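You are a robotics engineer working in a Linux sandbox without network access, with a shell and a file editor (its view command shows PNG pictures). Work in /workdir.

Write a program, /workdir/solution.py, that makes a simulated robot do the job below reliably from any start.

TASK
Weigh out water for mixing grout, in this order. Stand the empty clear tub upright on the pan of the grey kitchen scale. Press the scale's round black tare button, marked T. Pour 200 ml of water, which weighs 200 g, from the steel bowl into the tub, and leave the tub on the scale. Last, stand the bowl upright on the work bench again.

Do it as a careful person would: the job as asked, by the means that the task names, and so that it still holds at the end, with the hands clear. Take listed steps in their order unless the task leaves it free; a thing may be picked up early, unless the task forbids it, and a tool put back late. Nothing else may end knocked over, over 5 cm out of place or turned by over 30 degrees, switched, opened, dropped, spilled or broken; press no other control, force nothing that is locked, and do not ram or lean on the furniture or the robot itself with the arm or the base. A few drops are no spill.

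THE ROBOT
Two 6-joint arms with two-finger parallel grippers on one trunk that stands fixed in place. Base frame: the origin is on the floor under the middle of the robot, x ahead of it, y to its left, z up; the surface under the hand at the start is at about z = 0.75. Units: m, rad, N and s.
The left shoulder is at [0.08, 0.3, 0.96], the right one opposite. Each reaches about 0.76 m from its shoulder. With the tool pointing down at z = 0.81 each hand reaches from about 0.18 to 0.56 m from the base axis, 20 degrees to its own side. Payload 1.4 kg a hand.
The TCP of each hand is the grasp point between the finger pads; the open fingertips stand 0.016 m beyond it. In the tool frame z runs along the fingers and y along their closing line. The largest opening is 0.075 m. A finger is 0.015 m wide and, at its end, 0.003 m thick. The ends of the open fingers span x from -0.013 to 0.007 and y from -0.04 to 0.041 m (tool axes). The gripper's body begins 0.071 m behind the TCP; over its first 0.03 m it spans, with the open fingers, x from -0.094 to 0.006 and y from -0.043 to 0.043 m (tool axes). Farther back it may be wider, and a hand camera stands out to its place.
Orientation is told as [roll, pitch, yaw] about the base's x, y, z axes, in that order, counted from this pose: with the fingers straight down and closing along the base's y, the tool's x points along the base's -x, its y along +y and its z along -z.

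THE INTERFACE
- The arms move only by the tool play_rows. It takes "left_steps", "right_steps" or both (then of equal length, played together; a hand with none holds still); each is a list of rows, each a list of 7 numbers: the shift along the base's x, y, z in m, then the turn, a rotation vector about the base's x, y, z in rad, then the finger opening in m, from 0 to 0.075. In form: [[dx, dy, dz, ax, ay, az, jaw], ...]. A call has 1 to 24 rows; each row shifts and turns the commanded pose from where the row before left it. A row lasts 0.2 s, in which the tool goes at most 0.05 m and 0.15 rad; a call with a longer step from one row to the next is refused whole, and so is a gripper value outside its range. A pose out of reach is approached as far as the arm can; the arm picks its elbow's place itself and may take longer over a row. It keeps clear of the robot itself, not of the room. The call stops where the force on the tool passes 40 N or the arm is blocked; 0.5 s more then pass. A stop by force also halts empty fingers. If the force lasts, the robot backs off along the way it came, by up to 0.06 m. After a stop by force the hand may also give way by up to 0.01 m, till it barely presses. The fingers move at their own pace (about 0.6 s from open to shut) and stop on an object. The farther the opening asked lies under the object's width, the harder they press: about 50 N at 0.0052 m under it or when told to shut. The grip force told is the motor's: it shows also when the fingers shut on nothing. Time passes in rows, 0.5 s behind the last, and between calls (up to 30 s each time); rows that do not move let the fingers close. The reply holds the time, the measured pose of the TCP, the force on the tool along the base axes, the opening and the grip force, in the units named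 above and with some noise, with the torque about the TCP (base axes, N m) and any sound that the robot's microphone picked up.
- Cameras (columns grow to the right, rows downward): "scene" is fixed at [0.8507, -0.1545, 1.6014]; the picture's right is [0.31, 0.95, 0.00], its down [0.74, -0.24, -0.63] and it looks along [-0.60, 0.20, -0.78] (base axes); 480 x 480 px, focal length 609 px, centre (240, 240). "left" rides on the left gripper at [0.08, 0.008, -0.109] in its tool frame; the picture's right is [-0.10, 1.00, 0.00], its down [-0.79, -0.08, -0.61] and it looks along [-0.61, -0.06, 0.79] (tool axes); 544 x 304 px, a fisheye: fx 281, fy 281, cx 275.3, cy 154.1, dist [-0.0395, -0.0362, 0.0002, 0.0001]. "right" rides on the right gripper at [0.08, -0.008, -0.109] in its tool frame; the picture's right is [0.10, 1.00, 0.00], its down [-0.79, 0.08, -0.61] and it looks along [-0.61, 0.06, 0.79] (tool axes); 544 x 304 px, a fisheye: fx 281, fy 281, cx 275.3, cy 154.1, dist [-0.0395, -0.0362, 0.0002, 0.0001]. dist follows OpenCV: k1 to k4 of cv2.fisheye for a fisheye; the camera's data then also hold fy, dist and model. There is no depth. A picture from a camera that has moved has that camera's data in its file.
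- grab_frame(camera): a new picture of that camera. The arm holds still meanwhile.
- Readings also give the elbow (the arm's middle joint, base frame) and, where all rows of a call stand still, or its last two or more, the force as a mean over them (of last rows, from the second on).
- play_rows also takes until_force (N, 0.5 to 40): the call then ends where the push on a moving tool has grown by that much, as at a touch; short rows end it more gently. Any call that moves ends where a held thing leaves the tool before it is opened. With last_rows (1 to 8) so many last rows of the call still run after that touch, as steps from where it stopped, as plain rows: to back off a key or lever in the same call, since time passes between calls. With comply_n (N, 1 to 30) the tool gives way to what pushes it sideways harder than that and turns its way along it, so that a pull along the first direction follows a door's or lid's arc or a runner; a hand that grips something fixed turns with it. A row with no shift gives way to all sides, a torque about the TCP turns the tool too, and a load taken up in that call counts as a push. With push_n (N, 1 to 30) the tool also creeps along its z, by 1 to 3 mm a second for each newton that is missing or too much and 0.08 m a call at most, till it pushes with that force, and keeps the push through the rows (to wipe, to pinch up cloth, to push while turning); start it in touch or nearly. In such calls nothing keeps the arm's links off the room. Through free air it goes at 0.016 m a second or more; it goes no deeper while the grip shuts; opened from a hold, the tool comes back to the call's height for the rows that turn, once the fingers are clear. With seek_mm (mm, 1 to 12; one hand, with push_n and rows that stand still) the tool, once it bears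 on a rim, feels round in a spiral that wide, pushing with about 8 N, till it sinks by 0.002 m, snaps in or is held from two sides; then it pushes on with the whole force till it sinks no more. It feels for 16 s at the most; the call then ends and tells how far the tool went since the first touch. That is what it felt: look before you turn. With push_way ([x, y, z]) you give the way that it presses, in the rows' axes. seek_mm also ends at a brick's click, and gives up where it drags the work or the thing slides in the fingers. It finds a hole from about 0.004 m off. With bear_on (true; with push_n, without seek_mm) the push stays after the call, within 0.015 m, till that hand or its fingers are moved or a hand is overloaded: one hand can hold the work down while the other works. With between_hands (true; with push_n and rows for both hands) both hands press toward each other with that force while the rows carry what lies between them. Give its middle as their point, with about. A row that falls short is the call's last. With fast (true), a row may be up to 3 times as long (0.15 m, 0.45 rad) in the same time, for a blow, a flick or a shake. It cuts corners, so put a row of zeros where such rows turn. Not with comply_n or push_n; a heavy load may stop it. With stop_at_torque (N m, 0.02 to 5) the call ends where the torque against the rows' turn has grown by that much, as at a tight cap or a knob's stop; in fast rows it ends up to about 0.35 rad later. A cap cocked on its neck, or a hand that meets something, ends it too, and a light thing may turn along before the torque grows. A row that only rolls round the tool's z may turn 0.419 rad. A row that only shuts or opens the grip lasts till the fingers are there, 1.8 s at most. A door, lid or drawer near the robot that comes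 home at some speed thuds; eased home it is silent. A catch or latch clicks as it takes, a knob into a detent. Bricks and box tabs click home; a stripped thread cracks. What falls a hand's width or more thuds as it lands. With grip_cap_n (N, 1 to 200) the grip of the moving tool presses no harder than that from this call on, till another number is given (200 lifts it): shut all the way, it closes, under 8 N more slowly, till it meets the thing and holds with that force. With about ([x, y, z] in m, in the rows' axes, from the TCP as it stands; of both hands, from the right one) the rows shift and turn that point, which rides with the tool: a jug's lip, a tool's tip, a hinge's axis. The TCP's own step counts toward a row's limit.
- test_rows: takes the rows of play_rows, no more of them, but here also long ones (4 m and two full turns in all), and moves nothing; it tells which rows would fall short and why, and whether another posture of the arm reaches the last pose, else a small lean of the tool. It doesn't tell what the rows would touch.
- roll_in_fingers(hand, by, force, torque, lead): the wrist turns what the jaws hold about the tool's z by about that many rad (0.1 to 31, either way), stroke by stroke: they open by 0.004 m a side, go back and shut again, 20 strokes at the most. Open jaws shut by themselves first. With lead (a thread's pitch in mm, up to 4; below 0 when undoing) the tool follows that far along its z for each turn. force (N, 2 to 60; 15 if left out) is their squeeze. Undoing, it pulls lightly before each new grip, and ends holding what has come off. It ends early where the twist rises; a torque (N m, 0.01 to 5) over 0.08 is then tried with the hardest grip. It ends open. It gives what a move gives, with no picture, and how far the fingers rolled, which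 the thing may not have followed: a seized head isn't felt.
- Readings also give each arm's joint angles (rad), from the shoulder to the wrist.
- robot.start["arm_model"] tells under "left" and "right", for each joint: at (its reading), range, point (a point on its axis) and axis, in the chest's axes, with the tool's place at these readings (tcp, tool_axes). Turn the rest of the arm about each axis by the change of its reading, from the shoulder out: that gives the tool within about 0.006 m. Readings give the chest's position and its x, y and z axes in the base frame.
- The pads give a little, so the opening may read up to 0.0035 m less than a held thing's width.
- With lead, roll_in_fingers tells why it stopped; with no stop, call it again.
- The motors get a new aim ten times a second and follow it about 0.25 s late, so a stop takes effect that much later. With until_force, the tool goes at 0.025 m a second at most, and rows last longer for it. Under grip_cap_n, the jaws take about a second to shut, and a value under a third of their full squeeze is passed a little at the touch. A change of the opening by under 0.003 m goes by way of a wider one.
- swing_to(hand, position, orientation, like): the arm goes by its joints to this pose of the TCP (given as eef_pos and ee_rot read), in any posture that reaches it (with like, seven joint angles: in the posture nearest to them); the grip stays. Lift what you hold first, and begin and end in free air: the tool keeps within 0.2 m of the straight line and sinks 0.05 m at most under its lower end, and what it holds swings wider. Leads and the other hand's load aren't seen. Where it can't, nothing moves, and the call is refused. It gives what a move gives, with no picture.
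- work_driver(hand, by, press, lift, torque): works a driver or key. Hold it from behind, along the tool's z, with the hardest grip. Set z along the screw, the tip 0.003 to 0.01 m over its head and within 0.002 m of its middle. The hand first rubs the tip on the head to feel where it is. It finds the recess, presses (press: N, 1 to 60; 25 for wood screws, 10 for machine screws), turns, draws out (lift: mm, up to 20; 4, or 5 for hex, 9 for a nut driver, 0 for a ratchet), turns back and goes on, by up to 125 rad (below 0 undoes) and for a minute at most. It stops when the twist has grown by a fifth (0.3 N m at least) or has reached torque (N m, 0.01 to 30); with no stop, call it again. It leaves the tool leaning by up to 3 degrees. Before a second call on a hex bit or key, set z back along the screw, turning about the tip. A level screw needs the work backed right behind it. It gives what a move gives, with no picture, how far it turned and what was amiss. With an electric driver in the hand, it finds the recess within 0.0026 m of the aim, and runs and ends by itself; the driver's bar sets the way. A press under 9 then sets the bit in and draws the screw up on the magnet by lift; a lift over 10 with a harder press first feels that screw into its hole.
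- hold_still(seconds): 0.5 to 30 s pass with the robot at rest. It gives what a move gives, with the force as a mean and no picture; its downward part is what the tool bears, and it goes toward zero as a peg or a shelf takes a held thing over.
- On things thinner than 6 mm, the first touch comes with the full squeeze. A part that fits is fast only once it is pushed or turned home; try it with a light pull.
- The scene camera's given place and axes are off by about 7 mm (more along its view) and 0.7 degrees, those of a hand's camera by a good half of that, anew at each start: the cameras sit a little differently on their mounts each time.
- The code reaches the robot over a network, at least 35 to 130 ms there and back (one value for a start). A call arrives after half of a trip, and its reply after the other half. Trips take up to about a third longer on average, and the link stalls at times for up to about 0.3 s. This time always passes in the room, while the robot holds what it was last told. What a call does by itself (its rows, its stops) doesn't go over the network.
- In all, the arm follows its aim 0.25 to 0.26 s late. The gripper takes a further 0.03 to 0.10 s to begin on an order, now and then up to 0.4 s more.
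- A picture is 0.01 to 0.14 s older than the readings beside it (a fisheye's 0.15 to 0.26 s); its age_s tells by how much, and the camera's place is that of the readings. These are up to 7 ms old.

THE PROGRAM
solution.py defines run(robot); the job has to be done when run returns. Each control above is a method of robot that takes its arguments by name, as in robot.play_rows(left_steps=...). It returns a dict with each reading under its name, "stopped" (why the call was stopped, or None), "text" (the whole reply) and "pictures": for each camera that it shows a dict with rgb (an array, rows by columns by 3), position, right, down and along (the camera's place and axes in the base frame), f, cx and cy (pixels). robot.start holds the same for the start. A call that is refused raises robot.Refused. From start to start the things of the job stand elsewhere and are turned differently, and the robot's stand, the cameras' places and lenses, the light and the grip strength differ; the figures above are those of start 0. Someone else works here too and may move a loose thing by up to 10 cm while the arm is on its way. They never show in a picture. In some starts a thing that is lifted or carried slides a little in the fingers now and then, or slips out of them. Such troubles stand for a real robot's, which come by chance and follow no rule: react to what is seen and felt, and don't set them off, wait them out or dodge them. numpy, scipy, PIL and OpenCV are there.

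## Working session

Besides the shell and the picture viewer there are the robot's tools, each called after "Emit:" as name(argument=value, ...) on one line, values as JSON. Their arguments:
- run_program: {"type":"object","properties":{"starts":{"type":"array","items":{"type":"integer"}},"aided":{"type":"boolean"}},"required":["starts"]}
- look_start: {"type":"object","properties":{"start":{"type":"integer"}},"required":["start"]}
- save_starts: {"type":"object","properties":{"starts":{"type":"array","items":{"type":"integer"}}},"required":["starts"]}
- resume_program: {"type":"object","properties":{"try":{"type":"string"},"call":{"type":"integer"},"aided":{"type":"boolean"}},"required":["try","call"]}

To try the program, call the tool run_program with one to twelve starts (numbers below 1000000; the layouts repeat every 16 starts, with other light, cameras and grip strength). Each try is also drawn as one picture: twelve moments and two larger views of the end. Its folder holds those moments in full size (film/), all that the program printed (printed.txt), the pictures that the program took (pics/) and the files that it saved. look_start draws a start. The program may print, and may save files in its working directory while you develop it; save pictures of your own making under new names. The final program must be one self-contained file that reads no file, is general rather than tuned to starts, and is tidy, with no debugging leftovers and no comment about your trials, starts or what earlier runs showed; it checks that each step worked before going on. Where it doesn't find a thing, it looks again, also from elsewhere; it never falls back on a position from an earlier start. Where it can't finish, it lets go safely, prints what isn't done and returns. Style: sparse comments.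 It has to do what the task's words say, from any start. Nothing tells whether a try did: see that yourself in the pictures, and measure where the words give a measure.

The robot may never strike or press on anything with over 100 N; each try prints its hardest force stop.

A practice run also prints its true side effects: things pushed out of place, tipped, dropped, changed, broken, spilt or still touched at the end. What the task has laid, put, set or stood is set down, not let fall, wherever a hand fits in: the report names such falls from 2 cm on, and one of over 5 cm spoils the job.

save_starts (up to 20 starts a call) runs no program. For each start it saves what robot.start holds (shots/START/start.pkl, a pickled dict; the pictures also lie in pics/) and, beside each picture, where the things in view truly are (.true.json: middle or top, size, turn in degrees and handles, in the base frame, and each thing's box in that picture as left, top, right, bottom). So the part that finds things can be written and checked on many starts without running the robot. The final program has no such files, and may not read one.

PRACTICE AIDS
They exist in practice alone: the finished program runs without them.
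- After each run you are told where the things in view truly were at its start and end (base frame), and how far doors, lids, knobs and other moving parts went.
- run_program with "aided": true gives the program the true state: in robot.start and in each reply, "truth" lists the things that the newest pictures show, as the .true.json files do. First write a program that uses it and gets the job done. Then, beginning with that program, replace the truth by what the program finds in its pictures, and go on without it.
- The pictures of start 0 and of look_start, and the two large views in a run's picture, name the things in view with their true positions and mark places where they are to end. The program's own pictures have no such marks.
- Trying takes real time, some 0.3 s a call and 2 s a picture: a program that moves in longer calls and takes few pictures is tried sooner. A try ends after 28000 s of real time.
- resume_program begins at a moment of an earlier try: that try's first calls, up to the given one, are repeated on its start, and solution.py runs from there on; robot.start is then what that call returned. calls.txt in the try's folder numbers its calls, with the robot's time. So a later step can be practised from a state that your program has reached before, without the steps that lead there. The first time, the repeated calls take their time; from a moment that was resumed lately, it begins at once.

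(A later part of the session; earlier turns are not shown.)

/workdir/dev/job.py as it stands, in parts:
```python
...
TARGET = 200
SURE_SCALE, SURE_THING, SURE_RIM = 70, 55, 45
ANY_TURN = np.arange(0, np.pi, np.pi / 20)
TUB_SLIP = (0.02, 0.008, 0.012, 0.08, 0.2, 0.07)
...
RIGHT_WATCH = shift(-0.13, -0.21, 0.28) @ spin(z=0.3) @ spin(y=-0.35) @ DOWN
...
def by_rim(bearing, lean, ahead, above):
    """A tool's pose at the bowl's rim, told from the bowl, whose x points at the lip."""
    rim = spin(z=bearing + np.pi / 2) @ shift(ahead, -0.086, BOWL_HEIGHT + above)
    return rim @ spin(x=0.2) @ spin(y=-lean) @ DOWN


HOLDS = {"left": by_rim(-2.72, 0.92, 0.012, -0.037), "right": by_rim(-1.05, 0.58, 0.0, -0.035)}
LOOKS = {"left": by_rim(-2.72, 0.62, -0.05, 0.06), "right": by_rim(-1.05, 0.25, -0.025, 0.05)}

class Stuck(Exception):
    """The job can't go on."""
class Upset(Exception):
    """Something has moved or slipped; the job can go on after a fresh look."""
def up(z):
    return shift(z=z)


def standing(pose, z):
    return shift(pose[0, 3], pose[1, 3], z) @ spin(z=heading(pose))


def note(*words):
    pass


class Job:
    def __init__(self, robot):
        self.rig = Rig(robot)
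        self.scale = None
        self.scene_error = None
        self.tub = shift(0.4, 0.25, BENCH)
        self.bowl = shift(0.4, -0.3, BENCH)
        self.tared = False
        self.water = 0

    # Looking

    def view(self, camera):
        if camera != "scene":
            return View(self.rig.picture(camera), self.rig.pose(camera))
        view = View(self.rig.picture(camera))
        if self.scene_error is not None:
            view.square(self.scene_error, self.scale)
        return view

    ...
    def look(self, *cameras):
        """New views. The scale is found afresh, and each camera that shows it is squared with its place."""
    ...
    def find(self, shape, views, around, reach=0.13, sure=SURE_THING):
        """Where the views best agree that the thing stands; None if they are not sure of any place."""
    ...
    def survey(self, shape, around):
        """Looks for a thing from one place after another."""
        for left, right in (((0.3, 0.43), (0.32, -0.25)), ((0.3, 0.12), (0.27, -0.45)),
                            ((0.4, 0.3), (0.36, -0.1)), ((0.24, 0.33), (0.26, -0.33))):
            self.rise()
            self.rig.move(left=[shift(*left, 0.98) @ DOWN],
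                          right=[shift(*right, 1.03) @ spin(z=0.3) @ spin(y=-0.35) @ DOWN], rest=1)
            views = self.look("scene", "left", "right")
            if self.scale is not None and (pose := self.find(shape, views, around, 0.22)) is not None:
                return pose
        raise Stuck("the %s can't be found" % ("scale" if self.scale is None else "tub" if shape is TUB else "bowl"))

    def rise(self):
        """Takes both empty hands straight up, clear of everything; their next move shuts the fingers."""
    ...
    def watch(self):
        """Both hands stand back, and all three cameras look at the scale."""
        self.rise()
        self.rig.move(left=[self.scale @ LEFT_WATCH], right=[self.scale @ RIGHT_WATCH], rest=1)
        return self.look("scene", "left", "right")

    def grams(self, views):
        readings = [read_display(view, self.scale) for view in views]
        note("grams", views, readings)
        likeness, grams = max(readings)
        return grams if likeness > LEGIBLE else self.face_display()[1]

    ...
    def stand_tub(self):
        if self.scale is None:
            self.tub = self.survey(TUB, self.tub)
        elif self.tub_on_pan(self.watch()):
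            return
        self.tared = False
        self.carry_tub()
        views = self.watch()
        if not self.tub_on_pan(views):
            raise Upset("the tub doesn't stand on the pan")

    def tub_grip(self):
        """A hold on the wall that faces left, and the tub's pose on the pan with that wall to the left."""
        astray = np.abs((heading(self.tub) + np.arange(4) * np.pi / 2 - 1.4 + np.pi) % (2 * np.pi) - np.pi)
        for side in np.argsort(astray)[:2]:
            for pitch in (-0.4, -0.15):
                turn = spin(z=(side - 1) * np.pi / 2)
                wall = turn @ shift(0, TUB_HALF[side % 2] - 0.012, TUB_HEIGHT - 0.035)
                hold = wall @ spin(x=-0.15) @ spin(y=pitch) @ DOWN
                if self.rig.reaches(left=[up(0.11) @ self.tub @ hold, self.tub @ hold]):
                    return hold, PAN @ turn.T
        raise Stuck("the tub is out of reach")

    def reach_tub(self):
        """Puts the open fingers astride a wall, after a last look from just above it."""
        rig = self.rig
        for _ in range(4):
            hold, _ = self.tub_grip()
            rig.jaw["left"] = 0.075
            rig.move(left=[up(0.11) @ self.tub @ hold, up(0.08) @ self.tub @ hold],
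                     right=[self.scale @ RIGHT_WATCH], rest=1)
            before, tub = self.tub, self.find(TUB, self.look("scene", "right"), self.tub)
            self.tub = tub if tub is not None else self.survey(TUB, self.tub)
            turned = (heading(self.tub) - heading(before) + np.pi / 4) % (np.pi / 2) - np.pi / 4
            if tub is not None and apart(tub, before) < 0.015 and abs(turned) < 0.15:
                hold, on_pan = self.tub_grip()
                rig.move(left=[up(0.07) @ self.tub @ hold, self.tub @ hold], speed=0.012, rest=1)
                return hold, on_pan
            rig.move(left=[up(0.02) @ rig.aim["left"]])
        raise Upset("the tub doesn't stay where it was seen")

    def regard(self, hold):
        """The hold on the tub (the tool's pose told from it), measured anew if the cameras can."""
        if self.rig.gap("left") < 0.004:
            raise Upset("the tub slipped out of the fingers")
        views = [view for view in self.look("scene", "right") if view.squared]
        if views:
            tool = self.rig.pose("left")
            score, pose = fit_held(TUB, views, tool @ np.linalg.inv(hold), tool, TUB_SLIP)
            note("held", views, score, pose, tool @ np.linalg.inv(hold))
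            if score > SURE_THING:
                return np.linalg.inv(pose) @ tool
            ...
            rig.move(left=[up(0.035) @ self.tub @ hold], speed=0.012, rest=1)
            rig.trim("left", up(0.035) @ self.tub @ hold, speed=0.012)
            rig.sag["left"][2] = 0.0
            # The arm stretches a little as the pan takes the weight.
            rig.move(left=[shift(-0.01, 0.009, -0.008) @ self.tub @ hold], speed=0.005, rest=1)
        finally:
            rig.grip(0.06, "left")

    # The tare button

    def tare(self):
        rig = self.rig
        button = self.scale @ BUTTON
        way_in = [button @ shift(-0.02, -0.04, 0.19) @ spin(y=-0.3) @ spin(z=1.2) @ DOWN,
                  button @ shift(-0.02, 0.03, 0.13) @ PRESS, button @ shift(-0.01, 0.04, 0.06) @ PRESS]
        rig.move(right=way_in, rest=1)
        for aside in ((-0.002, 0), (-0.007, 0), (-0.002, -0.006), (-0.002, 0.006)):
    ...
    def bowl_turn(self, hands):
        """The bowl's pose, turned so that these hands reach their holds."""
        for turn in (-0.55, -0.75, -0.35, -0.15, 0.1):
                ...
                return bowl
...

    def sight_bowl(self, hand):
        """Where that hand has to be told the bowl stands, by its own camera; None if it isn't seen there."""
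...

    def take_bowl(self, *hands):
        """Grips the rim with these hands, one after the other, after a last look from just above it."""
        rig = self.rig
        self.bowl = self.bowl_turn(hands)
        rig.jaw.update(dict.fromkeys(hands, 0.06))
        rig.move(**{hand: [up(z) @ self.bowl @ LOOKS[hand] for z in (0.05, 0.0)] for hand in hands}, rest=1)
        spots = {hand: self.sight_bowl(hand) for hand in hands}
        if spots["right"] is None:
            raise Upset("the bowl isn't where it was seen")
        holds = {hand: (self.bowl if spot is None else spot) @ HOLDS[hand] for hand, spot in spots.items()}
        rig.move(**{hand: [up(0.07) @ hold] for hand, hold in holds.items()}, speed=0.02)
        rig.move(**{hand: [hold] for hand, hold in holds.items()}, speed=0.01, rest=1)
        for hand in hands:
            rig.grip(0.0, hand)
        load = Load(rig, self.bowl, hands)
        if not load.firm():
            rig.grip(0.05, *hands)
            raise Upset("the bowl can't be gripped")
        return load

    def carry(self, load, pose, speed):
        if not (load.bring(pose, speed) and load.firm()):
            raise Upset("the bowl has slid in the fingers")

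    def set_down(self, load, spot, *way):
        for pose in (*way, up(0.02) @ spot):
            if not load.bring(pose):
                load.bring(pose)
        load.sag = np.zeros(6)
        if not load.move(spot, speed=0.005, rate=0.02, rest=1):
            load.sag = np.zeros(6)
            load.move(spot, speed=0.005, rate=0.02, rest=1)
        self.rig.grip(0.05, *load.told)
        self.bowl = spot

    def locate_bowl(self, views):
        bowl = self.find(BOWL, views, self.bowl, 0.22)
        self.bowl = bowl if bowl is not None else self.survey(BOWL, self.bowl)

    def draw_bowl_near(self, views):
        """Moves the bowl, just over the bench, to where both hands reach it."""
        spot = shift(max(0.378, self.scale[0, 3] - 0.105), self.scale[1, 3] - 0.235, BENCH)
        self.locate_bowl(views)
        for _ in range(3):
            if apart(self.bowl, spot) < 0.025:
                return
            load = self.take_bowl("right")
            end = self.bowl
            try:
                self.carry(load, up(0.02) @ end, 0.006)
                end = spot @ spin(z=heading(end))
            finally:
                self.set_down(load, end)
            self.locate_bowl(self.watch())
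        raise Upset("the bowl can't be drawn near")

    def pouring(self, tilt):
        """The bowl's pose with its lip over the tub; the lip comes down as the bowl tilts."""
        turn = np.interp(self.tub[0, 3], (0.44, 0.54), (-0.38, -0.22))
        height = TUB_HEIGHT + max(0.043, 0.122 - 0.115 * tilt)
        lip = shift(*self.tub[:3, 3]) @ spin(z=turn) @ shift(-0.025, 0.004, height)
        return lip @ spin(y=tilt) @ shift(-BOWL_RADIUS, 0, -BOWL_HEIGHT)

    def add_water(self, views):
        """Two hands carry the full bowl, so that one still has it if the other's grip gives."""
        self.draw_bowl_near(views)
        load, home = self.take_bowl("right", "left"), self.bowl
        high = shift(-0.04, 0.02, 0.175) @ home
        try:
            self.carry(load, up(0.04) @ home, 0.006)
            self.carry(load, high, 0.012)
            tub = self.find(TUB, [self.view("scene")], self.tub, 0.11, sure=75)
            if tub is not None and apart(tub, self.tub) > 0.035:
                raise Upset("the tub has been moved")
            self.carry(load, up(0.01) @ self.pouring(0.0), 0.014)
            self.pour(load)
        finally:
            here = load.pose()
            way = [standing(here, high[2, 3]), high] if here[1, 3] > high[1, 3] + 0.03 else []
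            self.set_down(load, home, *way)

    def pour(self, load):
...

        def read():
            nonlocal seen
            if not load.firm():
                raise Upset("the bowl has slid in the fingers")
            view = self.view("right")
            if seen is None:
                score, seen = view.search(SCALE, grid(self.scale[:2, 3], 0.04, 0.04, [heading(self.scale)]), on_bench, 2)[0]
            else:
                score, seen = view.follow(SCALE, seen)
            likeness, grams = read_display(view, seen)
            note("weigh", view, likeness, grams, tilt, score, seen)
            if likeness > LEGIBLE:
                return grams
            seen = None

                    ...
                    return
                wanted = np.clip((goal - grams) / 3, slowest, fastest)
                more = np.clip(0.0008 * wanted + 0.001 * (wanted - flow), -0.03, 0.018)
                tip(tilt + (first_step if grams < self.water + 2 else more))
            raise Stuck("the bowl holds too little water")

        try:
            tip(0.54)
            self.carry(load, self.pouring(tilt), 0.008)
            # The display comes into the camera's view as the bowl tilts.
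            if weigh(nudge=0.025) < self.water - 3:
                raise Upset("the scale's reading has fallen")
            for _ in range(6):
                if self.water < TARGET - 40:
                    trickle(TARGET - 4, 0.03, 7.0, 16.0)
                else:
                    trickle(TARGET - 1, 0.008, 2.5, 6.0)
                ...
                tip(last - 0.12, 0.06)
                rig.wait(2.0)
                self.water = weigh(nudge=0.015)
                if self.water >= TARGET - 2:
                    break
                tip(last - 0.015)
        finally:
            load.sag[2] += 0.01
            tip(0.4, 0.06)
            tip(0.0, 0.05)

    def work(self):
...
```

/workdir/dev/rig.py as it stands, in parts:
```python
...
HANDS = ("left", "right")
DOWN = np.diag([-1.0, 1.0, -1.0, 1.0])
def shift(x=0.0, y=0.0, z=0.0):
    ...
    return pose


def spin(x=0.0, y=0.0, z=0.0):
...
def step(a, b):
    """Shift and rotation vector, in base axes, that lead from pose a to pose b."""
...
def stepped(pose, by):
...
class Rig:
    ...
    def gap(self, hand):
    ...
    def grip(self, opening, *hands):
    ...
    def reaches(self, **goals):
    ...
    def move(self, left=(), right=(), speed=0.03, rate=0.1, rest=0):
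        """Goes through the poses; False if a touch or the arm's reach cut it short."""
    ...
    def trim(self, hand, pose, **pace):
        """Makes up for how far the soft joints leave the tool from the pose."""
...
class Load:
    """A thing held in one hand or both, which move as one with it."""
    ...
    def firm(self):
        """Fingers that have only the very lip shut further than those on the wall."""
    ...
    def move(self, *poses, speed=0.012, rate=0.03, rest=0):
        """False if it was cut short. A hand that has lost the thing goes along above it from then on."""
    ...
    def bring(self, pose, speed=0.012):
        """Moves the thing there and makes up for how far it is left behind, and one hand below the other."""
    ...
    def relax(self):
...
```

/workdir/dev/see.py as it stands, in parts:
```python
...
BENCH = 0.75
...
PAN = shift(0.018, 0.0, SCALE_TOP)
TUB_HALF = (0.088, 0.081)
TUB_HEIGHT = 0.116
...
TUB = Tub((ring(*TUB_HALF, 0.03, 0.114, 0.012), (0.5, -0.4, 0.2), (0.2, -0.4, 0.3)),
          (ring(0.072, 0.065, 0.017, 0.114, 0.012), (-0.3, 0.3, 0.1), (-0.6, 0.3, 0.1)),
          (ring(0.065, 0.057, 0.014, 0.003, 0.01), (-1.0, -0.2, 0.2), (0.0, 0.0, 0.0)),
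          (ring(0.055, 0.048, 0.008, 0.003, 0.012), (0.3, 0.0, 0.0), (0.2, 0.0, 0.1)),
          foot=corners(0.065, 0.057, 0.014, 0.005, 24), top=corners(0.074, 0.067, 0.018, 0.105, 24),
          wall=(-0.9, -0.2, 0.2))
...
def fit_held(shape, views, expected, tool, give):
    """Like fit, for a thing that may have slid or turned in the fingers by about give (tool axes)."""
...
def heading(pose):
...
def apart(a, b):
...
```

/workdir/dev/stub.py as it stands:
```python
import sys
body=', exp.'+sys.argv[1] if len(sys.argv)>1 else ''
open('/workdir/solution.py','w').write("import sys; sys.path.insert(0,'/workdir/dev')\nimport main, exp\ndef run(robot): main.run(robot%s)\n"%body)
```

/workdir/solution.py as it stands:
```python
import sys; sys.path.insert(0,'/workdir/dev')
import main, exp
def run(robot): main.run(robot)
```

```bash
cd /workdir/dev; python - <<'EOF'
def sub(f,a,b):
    s=open(f).read(); assert s.count(a)==1,(f,a,s.count(a)); open(f,'w').write(s.replace(a,b))
def between(f,a,b,new):
    s=open(f).read(); i=s.index(a); j=s.index(b,i); open(f,'w').write(s[:i]+new+s[j:])
J='job.py'
sub(J,'SURE_SCALE, SURE_THING, SURE_RIM = 70, 55, 45','SURE_SCALE, SURE_THING, SURE_HELD, SURE_RIM = 70, 55, 45, 34')
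sub(J,'by_rim(-2.72, 0.62, -0.05, 0.06)','by_rim(-2.72, 0.62, -0.09, 0.06)')
sub(J,'''        self.water = 0

''','''        self.water = 0
        self.deeper = dict.fromkeys(HANDS, 0.0)
        self.load = None

''')
between(J,'    def tub_grip(self):','    # The tare button','''    def tub_grip(self):
        """A hold on the wall that faces left, and the tub's pose on the pan with that wall to the left."""
        astray = np.abs((heading(self.tub) + np.arange(4) * np.pi / 2 - 1.4 + np.pi) % (2 * np.pi) - np.pi)
        for side in np.argsort(astray)[:2]:
            for pitch in (-0.4, -0.15):
                turn = spin(z=(side - 1) * np.pi / 2)
                # The fingers pinch the rim, slanted so that the outer tip props up the wall.
                rim = turn @ shift(0, TUB_HALF[side % 2] - 0.007, TUB_HEIGHT) @ spin(x=-0.3)
                hold = rim @ up(-0.042) @ spin(y=pitch) @ DOWN
                over = rim @ up(0.04) @ spin(y=pitch) @ DOWN
                if self.rig.reaches(left=[up(0.03) @ self.tub @ over, self.tub @ hold]):
                    return over, hold, PAN @ turn.T
        raise Stuck("the tub is out of reach")

    def reach_tub(self):
        """Puts the open fingers astride a wall, after a last look from just above it."""
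        rig = self.rig
        for _ in range(4):
            over = self.tub @ self.tub_grip()[0]
            rig.jaw["left"] = 0.075
            rig.move(left=[up(0.03) @ over, over], right=[self.scale @ RIGHT_WATCH], rest=1)
            before, tub = self.tub, self.find(TUB, self.look("scene", "right"), self.tub)
            self.tub = tub if tub is not None else self.survey(TUB, self.tub)
            turned = (heading(self.tub) - heading(before) + np.pi / 4) % (np.pi / 2) - np.pi / 4
            if tub is not None and apart(tub, before) < 0.015 and abs(turned) < 0.15:
                over, hold, on_pan = self.tub_grip()
                rig.move(left=[self.tub @ over, self.tub @ hold], speed=0.012, rest=1)
                return hold, on_pan
            rig.move(left=[up(0.02) @ rig.aim["left"]])
        raise Upset("the tub doesn't stay where it was seen")

    def regard(self, hold):
        """The hold on the tub (the tool's pose told from it), measured anew if the cameras can."""
        if self.rig.gap("left") < 0.004:
            raise Upset("the tub slipped out of the fingers")
        views = [view for view in self.look("scene", "right") if view.squared]
        if views:
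            tool = self.rig.pose("left")
            score, pose = fit_held(TUB, views, tool @ np.linalg.inv(hold), tool, TUB_SLIP)
            note("held", views, score, pose, tool @ np.linalg.inv(hold))
            if score > SURE_HELD * len(views):
                return np.linalg.inv(pose) @ tool
        return hold

    def carry_tub(self):
        rig = self.rig
        hold, on_pan = self.reach_tub()
        rig.grip(0.0, "left")
        try:
            lifted = standing(self.tub, BENCH + 0.065)
            rig.move(left=[lifted @ hold], speed=0.012, rest=1)
            rig.trim("left", lifted @ hold, speed=0.012, rest=1)
            hold = self.regard(hold)
            goal = up(0.045) @ self.scale @ on_pan
            if apart(lifted, goal) > 0.23:
                beside = stepped(goal, step(goal, lifted) * 0.19 / apart(lifted, goal))
                rig.move(left=[lifted @ hold, beside @ hold], speed=0.018, rest=1)
                lifted, hold = beside, self.regard(hold)
            rig.move(left=[lifted @ hold, up(0.045) @ self.scale @ on_pan @ hold], speed=0.018, rest=1)
            self.tub = self.scale @ on_pan
            hold = self.regard(hold)
            self.tub = self.scale @ on_pan
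            rig.move(left=[up(0.035) @ self.tub @ hold], speed=0.012, rest=1)
            rig.trim("left", up(0.035) @ self.tub @ hold, speed=0.012)
            rig.sag["left"][2] = 0.0
            # The arm stretches a little as the pan takes the weight.
            rig.move(left=[shift(-0.01, 0.009, -0.008) @ self.tub @ hold], speed=0.005, rest=1)
        finally:
            rig.grip(0.07, "left")
            rig.sag["left"] = np.zeros(6)
            rig.move(left=[rig.pose("left") @ shift(z=-0.075)], speed=0.012)

''')
between(J,'    def take_bowl(self','    def locate_bowl','''    def take_bowl(self, *hands):
        """Grips the rim with these hands, after a last look from just above it."""
        rig = self.rig
        self.bowl = self.bowl_turn(hands)
        rig.jaw.update(dict.fromkeys(hands, 0.06))
        for z in (0.03, 0.0):
            rig.move(**{hand: [up(z) @ self.bowl @ LOOKS[hand]] for hand in hands}, rest=int(z == 0))
        spots = {hand: self.sight_bowl(hand) for hand in hands}
        if spots["right"] is None:
            raise Upset("the bowl isn't where it was seen")
        holds = {hand: (self.bowl if spot is None else spot) @ HOLDS[hand] for hand, spot in spots.items()}
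        rig.move(**{hand: [up(0.07) @ hold] for hand, hold in holds.items()}, speed=0.02)
        rig.move(**{hand: [up(-self.deeper[hand]) @ hold] for hand, hold in holds.items()}, speed=0.01, rest=1)
        # Half shut, the fingers centre the bowl while it is still free to slide.
        rig.grip(0.024, *hands)
        rig.grip(0.0, *hands)
        if not self.gripped(hands):
            rig.grip(0.05, *hands)
            raise Upset("the bowl can't be gripped")
        self.load = Load(rig, self.bowl, hands)

    def gripped(self, hands):
        """Whether these hands have the wall well below the rim; one that hasn't goes deeper next time."""
        shallow = [hand for hand in hands if self.rig.gap(hand) < 0.0125]
        self.deeper.update({hand: min(self.deeper[hand] + 0.006, 0.012) for hand in shallow})
        return not shallow

    def carry(self, pose, speed):
        if not (self.load.bring(pose, speed) and self.load.firm()):
            raise Upset("the bowl can't be carried on")

    def set_down(self, spot, *way):
        load = self.load
        for pose in (*way, up(0.02) @ spot):
            any(load.bring(pose, speed) for speed in (0.012, 0.012, 0.025))
        for _ in range(2):
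            load.relax()
            if load.move(spot, speed=0.005, rate=0.02, rest=1):
                break
        if load.felt and load.pose()[2, 3] > BENCH + 0.025:
            raise Stuck("the bowl can't be set down and is still held")
        self.rig.grip(0.05, *load.told)
        self.bowl, self.load = spot, None

''')
sub(J,'''            load = self.take_bowl("right")
            end = self.bowl
            try:
                self.carry(load, up(0.02) @ end, 0.006)
                end = spot @ spin(z=heading(end))
            finally:
                self.set_down(load, end)
''','''            self.take_bowl("right")
            end = self.bowl
            try:
                self.carry(up(0.02) @ end, 0.006)
                end = spot @ spin(z=heading(end))
            finally:
                self.set_down(end)
''')
sub(J,'max(0.043, 0.122 - 0.115 * tilt)','max(0.052, 0.13 - 0.115 * tilt)')
between(J,'        load, home = self.take_bowl("right", "left"), self.bowl','        def read():','''        self.take_bowl(*HANDS)
        home, high = self.bowl, shift(-0.04, 0.02, 0.175) @ self.bowl
        try:
            self.carry(up(0.04) @ home, 0.006)
            if not self.gripped(HANDS):
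                raise Upset("the bowl slides in the fingers")
            self.carry(high, 0.012)
            tub = self.find(TUB, [self.view("scene")], self.tub, 0.11, sure=75)
            if tub is not None and apart(tub, self.tub) > 0.035:
                raise Upset("the tub has been moved")
            self.carry(up(0.01) @ self.pouring(0.0), 0.014)
            self.pour()
        finally:
            here = self.load.pose()
            way = [standing(here, high[2, 3]), high] if here[1, 3] > high[1, 3] + 0.03 else []
            self.set_down(home, *way)

    def pour(self):
        """Tilts the bowl by the display. The last grams follow a pause, as only a reading at rest is true."""
        rig, load = self.rig, self.load
        tilt, seen = 0.0, None

        def turn(to, pace):
            nonlocal tilt
            way = np.linspace(tilt, to, max(int(np.ceil(abs(to - tilt) / pace)), 1) + 1)[1:]
            arrived = load.move(*map(self.pouring, way), speed=0.02, rate=0.1)
            tilt = to if arrived else min(tilt, to)
            return arrived

        def tip(to, pace=0.035):
            if not turn(to, pace):
                raise Upset("the bowl can't be tilted further")

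''')
sub(J,'self.carry(load, self.pouring(tilt), 0.008)','self.carry(self.pouring(tilt), 0.008)')
sub(J,'''            tip(0.4, 0.06)
            tip(0.0, 0.05)
''','''            turn(min(tilt, 0.4), 0.06)
            turn(0.0, 0.05)
''')
sub(J,'''            views = self.watch()
        print("The scale shows %d g." % self.grams(views))
''','''            views = self.watch()
            self.water = self.grams(views)
        if self.water < TARGET - 4:
            raise Upset("the tub holds only %d g" % self.water)
        self.locate_bowl(views)
        print("The scale shows %d g." % self.water)
''')
sub(J,'''        self.rise()
        print("Not done:", trouble)''','''        if self.load is None:
            self.rise()
        print("Not done:", trouble)''')
EOF
cat >> exp.py <<'EOF'
def tub(robot):
    job=Job(robot)
    for _ in range(3):
        try: job.stand_tub(); break
        except Upset as why: print(why)
EOF
sed -n '/def carry_tub/,/# The tare/p' job.py | head -5; python -c "import job"; python stub.py tub; cat ../solution.py
```

```text
    def carry_tub(self):
        rig = self.rig
        hold, on_pan = self.reach_tub()
        rig.grip(0.0, "left")
        try:
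import sys; sys.path.insert(0,'/workdir/dev')
import main, exp
def run(robot): main.run(robot, exp.tub)
```

Emit:
run_program(starts=[47,49,24,38,48,13,52,58], aided=true)

```text
start 47: the program ran to its end; ended at 57 s after 32 calls; force stops 0; side effects: none; picture: runs/025_start47/film.png
truly, at the start (base frame, m): reject tub middle [0.352, 0.193, 0.808], turned -86.0 degrees; kitchen scale pan top [0.438, -0.02, 0.768], turned -90.0 degrees; kitchen scale tare button middle [0.334, -0.075, 0.769], slid to -0.0 (shut 0.0, open 0.002); water bowl middle [0.338, -0.282, 0.795], turned -106.0 degrees; work bench top [0.598, 0.187, 0.75], turned -90.0 degrees; sponge middle [0.565, -0.375, 0.766]; mosaic sample board middle [0.595, -0.205, 0.756], turned -90.0 degrees; marble chip middle [0.515, -0.1, 0.752], turned 120.0 degrees; red cover mould middle [0.668, 0.285, 0.754], turned -90.0 degrees; kitchen scale middle [0.42, -0.02, 0.759], turned -90.0 degrees; marble chip middle [0.725, -0.235, 0.752], turned -20.0 degrees; marble tile middle [0.637, 0.539, 0.756], turned 97.0 degrees; marble tile middle [0.631, 0.59, 0.756], turned 7.0 degrees; marble tile middle [0.688, 0.545, 0.756], turned 97.0 degrees; marble tile middle [0.625, 0.641, 0.756], turned -83.0 degrees; marble tile middle [0.681, 0.596, 0.756], turned 97.0 degrees
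truly, at the end (base frame, m): reject tub middle [0.441, -0.022, 0.826], turned -90.0 degrees; kitchen scale pan top [0.438, -0.02, 0.768], turned -90.0 degrees; kitchen scale tare button middle [0.334, -0.075, 0.769], slid to -0.0 (shut 0.0, open 0.002); water bowl middle [0.338, -0.282, 0.795], turned -106.0 degrees; work bench top [0.598, 0.187, 0.75], turned -90.0 degrees; kitchen scale middle [0.42, -0.02, 0.759], turned -90.0 degrees; sponge middle [0.565, -0.375, 0.766]; mosaic sample board middle [0.595, -0.205, 0.756], turned -90.0 degrees; red cover mould middle [0.668, 0.285, 0.754], turned -90.0 degrees
truly, parts that move: kitchen scale tare button slides from 0 (shut) to 2 (open) mm: -0 at the start, -0 to -0 on the way, -0 at the end

start 49: the program ran to its end; ended at 57 s after 32 calls; force stops 0; side effects: none; picture: runs/025_start49/film.png
truly, at the start (base frame, m): reject tub middle [0.35, 0.229, 0.808], turned -119.0 degrees; kitchen scale pan top [0.438, -0.02, 0.768], turned -90.0 degrees; kitchen scale tare button middle [0.334, -0.075, 0.769], slid to -0.0 (shut 0.0, open 0.002); water bowl middle [0.354, -0.302, 0.795], turned -131.0 degrees; work bench top [0.598, 0.187, 0.75], turned -90.0 degrees; sponge middle [0.565, -0.375, 0.766]; mosaic sample board middle [0.595, -0.205, 0.756], turned -90.0 degrees; red cover mould middle [0.668, 0.285, 0.754], turned -90.0 degrees; kitchen scale middle [0.42, -0.02, 0.759], turned -90.0 degrees; marble chip middle [0.725, -0.235, 0.752], turned -20.0 degrees; marble tile middle [0.637, 0.539, 0.756], turned 97.0 degrees; marble tile middle [0.631, 0.59, 0.756], turned 7.0 degrees; marble tile middle [0.688, 0.545, 0.756], turned 97.0 degrees; marble tile middle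 [0.625, 0.641, 0.756], turned -83.0 degrees; marble tile middle [0.681, 0.596, 0.756], turned 97.0 degrees; marble chip middle [0.74, -0.055, 0.752], turned -90.0 degrees
truly, at the end (base frame, m): reject tub middle [0.436, -0.016, 0.826], turned -90.0 degrees; kitchen scale pan top [0.438, -0.02, 0.768], turned -90.0 degrees; kitchen scale tare button middle [0.334, -0.075, 0.769], slid to -0.0 (shut 0.0, open 0.002); water bowl middle [0.354, -0.302, 0.795], turned -131.0 degrees; work bench top [0.598, 0.187, 0.75], turned -90.0 degrees; kitchen scale middle [0.42, -0.02, 0.759], turned -90.0 degrees; sponge middle [0.565, -0.375, 0.766]; mosaic sample board middle [0.595, -0.205, 0.756], turned -90.0 degrees; red cover mould middle [0.668, 0.285, 0.754], turned -90.0 degrees
truly, parts that move: kitchen scale tare button slides from 0 (shut) to 2 (open) mm: -0 at the start, -0 to -0 on the way, -0 at the end

start 24: the program ran to its end; ended at 57 s after 32 calls; force stops 0; side effects: none; picture: runs/025_start24/film.png
truly, at the start (base frame, m): reject tub middle [0.309, 0.18, 0.808], turned 90.0 degrees; kitchen scale pan top [0.438, -0.02, 0.768], turned -90.0 degrees; kitchen scale tare button middle [0.334, -0.075, 0.769], slid to -0.0 (shut 0.0, open 0.002); water bowl middle [0.367, -0.269, 0.795], turned -28.0 degrees; work bench top [0.598, 0.187, 0.75], turned -90.0 degrees; sponge middle [0.565, -0.375, 0.766]; mosaic sample board middle [0.595, -0.205, 0.756], turned -90.0 degrees; marble chip middle [0.515, -0.1, 0.752], turned 120.0 degrees; red cover mould middle [0.668, 0.285, 0.754], turned -90.0 degrees; kitchen scale middle [0.42, -0.02, 0.759], turned -90.0 degrees; marble chip middle [0.725, -0.235,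 0.752], turned -20.0 degrees; marble tile middle [0.637, 0.539, 0.756], turned 97.0 degrees; marble tile middle [0.631, 0.59, 0.756], turned 7.0 degrees; marble tile middle [0.688, 0.545, 0.756], turned 97.0 degrees; marble tile middle [0.625, 0.641, 0.756], turned -83.0 degrees; marble tile middle [0.681, 0.596, 0.756], turned 97.0 degrees
truly, at the end (base frame, m): reject tub middle [0.437, -0.02, 0.826], turned 90.0 degrees; kitchen scale pan top [0.438, -0.02, 0.768], turned -90.0 degrees; kitchen scale tare button middle [0.334, -0.075, 0.769], slid to -0.0 (shut 0.0, open 0.002); water bowl middle [0.367, -0.269, 0.795], turned -28.0 degrees; work bench top [0.598, 0.187, 0.75], turned -90.0 degrees; kitchen scale middle [0.42, -0.02, 0.759], turned -90.0 degrees; sponge middle [0.565, -0.375, 0.766]; mosaic sample board middle [0.595, -0.205, 0.756], turned -90.0 degrees; red cover mould middle [0.668, 0.285, 0.754], turned -90.0 degrees
truly, parts that move: kitchen scale tare button slides from 0 (shut) to 2 (open) mm: -0 at the start, -0 to -0 on the way, -0 at the end

start 38: the program ran to its end; ended at 59 s after 32 calls; force stops 0; side effects: none; picture: runs/025_start38/film.png
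truly, at the start (base frame, m): reject tub middle [0.399, 0.267, 0.808], turned -134.0 degrees; kitchen scale pan top [0.488, -0.07, 0.768], turned -90.0 degrees; kitchen scale tare button middle [0.384, -0.125, 0.769], slid to -0.0 (shut 0.0, open 0.002); water bowl middle [0.369, -0.323, 0.795], turned -88.0 degrees; work bench top [0.648, 0.137, 0.75], turned -90.0 degrees; kitchen scale middle [0.47, -0.07, 0.759], turned -90.0 degrees; sponge middle [0.615, -0.425, 0.766]; mosaic sample board middle [0.645, -0.255, 0.756], turned -90.0 degrees; red cover mould middle [0.718, 0.235, 0.754], turned -90.0 degrees; marble tile middle [0.687, 0.489, 0.756], turned 97.0 degrees; marble tile middle [0.681, 0.54, 0.756], turned 7.0 degrees; marble tile middle [0.738, 0.495, 0.756], turned 97.0 degrees; marble tile middle [0.675, 0.591, 0.756], turned -83.0 degrees; marble tile middle [0.731, 0.546, 0.756], turned 97.0 degrees
truly, at the end (base frame, m): reject tub middle [0.489, -0.072, 0.826], turned -91.0 degrees; kitchen scale pan top [0.488, -0.07, 0.768], turned -90.0 degrees; kitchen scale tare button middle [0.384, -0.125, 0.769], slid to -0.0 (shut 0.0, open 0.002); water bowl middle [0.369, -0.323, 0.795], turned -88.0 degrees; work bench top [0.648, 0.137, 0.75], turned -90.0 degrees; kitchen scale middle [0.47, -0.07, 0.759], turned -90.0 degrees; sponge middle [0.615, -0.425, 0.766]; mosaic sample board middle [0.645, -0.255, 0.756], turned -90.0 degrees; red cover mould middle [0.718, 0.235, 0.754], turned -90.0 degrees
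truly, parts that move: kitchen scale tare button slides from 0 (shut) to 2 (open) mm: -0 at the start, -0 to -0 on the way, -0 at the end

start 48: the program ran to its end; ended at 59 s after 32 calls; force stops 0; side effects: none; picture: runs/025_start48/film.png
truly, at the start (base frame, m): reject tub middle [0.351, 0.26, 0.808], turned 41.0 degrees; kitchen scale pan top [0.438, -0.07, 0.768], turned -90.0 degrees; kitchen scale tare button middle [0.334, -0.125, 0.769], slid to -0.0 (shut 0.0, open 0.002); water bowl middle [0.333, -0.281, 0.795], turned 82.0 degrees; work bench top [0.598, 0.137, 0.75], turned -90.0 degrees; mosaic sample board middle [0.595, -0.255, 0.756], turned -90.0 degrees; sponge middle [0.565, -0.425, 0.766]; kitchen scale middle [0.42, -0.07, 0.759], turned -90.0 degrees; red cover mould middle [0.668, 0.235, 0.754], turned -90.0 degrees; marble tile middle [0.637, 0.489, 0.756], turned 97.0 degrees; marble chip middle [0.725, -0.285, 0.752], turned -20.0 degrees; marble tile middle [0.631, 0.54, 0.756], turned 7.0 degrees; marble tile middle [0.688, 0.495, 0.756], turned 97.0 degrees; marble tile middle [0.625, 0.591, 0.756], turned -83.0 degrees; marble tile middle [0.681, 0.546, 0.756], turned 97.0 degrees; marble tile middle [0.739, 0.501, 0.756], turned 7.0 degrees
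truly, at the end (base frame, m): reject tub middle [0.434, -0.066, 0.826], turned 90.0 degrees; kitchen scale pan top [0.438, -0.07, 0.768], turned -90.0 degrees; kitchen scale tare button middle [0.334, -0.125, 0.769], slid to -0.0 (shut 0.0, open 0.002); water bowl middle [0.333, -0.281, 0.795], turned 82.0 degrees; work bench top [0.598, 0.137, 0.75], turned -90.0 degrees; kitchen scale middle [0.42, -0.07, 0.759], turned -90.0 degrees; mosaic sample board middle [0.595, -0.255, 0.756], turned -90.0 degrees; sponge middle [0.565, -0.425, 0.766]; red cover mould middle [0.668, 0.235, 0.754], turned -90.0 degrees
truly, parts that move: kitchen scale tare button slides from 0 (shut) to 2 (open) mm: -0 at the start, -0 to -0 on the way, -0 at the end

start 13: the program ran to its end; ended at 56 s after 32 calls; force stops 0; side effects: none; picture: runs/025_start13/film.png
truly, at the start (base frame, m): reject tub middle [0.353, 0.166, 0.808], turned 106.0 degrees; kitchen scale pan top [0.438, -0.07, 0.768], turned -90.0 degrees; kitchen scale tare button middle [0.334, -0.125, 0.769], slid to -0.0 (shut 0.0, open 0.002); water bowl middle [0.336, -0.299, 0.795], turned -6.0 degrees; work bench top [0.598, 0.137, 0.75], turned -90.0 degrees; sponge middle [0.565, -0.425, 0.766]; mosaic sample board middle [0.595, -0.255, 0.756], turned -90.0 degrees; kitchen scale middle [0.42, -0.07, 0.759], turned -90.0 degrees; red cover mould middle [0.668, 0.235, 0.754], turned -90.0 degrees; marble tile middle [0.637, 0.489, 0.756], turned 97.0 degrees; marble tile middle [0.631, 0.54, 0.756], turned 7.0 degrees; marble tile middle [0.688, 0.495, 0.756], turned 97.0 degrees; marble tile middle [0.625, 0.591, 0.756], turned -83.0 degrees; marble tile middle [0.681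, 0.546, 0.756], turned 97.0 degrees; marble tile middle [0.739, 0.501, 0.756], turned 7.0 degrees; marble tile middle [0.675, 0.597, 0.756], turned 97.0 degrees
truly, at the end (base frame, m): reject tub middle [0.431, -0.071, 0.826], turned 90.0 degrees; kitchen scale pan top [0.438, -0.07, 0.768], turned -90.0 degrees; kitchen scale tare button middle [0.334, -0.125, 0.769], slid to -0.0 (shut 0.0, open 0.002); water bowl middle [0.336, -0.299, 0.795], turned -6.0 degrees; work bench top [0.598, 0.137, 0.75], turned -90.0 degrees; kitchen scale middle [0.42, -0.07, 0.759], turned -90.0 degrees; sponge middle [0.565, -0.425, 0.766]; mosaic sample board middle [0.595, -0.255, 0.756], turned -90.0 degrees; red cover mould middle [0.668, 0.235, 0.754], turned -90.0 degrees
truly, parts that move: kitchen scale tare button slides from 0 (shut) to 2 (open) mm: -0 at the start, -0 to -0 on the way, -0 at the end

start 52: the program ran to its end; ended at 59 s after 32 calls; force stops 0; side effects: none; picture: runs/025_start52/film.png
truly, at the start (base frame, m): reject tub middle [0.455, 0.301, 0.808], turned 71.0 degrees; kitchen scale pan top [0.538, -0.02, 0.768], turned -90.0 degrees; kitchen scale tare button middle [0.434, -0.075, 0.769], slid to -0.0 (shut 0.0, open 0.002); water bowl middle [0.423, -0.332, 0.795], turned 175.0 degrees; work bench top [0.698, 0.187, 0.75], turned -90.0 degrees; sponge middle [0.665, -0.375, 0.766]; kitchen scale middle [0.52, -0.02, 0.759], turned -90.0 degrees; mosaic sample board middle [0.695, -0.205, 0.756], turned -90.0 degrees; red cover mould middle [0.768, 0.285, 0.754], turned -90.0 degrees; marble tile middle [0.737, 0.539, 0.756], turned 97.0 degrees
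truly, at the end (base frame, m): reject tub middle [0.536, -0.018, 0.826], turned 90.0 degrees; kitchen scale pan top [0.538, -0.02, 0.768], turned -90.0 degrees; kitchen scale tare button middle [0.434, -0.075, 0.769], slid to -0.0 (shut 0.0, open 0.002); water bowl middle [0.423, -0.332, 0.795], turned 175.0 degrees; work bench top [0.698, 0.187, 0.75], turned -90.0 degrees; kitchen scale middle [0.52, -0.02, 0.759], turned -90.0 degrees; red cover mould middle [0.768, 0.285, 0.754], turned -90.0 degrees; sponge middle [0.665, -0.375, 0.766]; mosaic sample board middle [0.695, -0.205, 0.756], turned -90.0 degrees
truly, parts that move: kitchen scale tare button slides from 0 (shut) to 2 (open) mm: -0 at the start, -0 to -0 on the way, -0 at the end

start 58: the program ran to its end; ended at 56 s after 32 calls; force stops 0; side effects: none; picture: runs/025_start58/film.png
truly, at the start (base frame, m): reject tub middle [0.407, 0.198, 0.808], turned -170.0 degrees; kitchen scale pan top [0.488, -0.02, 0.768], turned -90.0 degrees; kitchen scale tare button middle [0.384, -0.075, 0.769], slid to -0.0 (shut 0.0, open 0.002); water bowl middle [0.405, -0.262, 0.795], turned -106.0 degrees; work bench top [0.648, 0.187, 0.75], turned -90.0 degrees; sponge middle [0.615, -0.375, 0.766]; mosaic sample board middle [0.645, -0.205, 0.756], turned -90.0 degrees; kitchen scale middle [0.47, -0.02, 0.759], turned -90.0 degrees; red cover mould middle [0.718, 0.285, 0.754], turned -90.0 degrees; marble tile middle [0.687, 0.539, 0.756], turned 97.0 degrees; marble tile middle [0.681, 0.59, 0.756], turned 7.0 degrees; marble tile middle [0.738, 0.545, 0.756], turned 97.0 degrees
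truly, at the end (base frame, m): reject tub middle [0.486, -0.019, 0.826], turned 179.0 degrees; kitchen scale pan top [0.488, -0.02, 0.768], turned -90.0 degrees; kitchen scale tare button middle [0.384, -0.075, 0.769], slid to -0.0 (shut 0.0, open 0.002); water bowl middle [0.405, -0.262, 0.795], turned -106.0 degrees; work bench top [0.648, 0.187, 0.75], turned -90.0 degrees; kitchen scale middle [0.47, -0.02, 0.759], turned -90.0 degrees; sponge middle [0.615, -0.375, 0.766]; mosaic sample board middle [0.645, -0.205, 0.756], turned -90.0 degrees; red cover mould middle [0.718, 0.285, 0.754], turned -90.0 degrees
truly, parts that move: kitchen scale tare button slides from 0 (shut) to 2 (open) mm: -0 at the start, -0 to -0 on the way, -0 at the end
```

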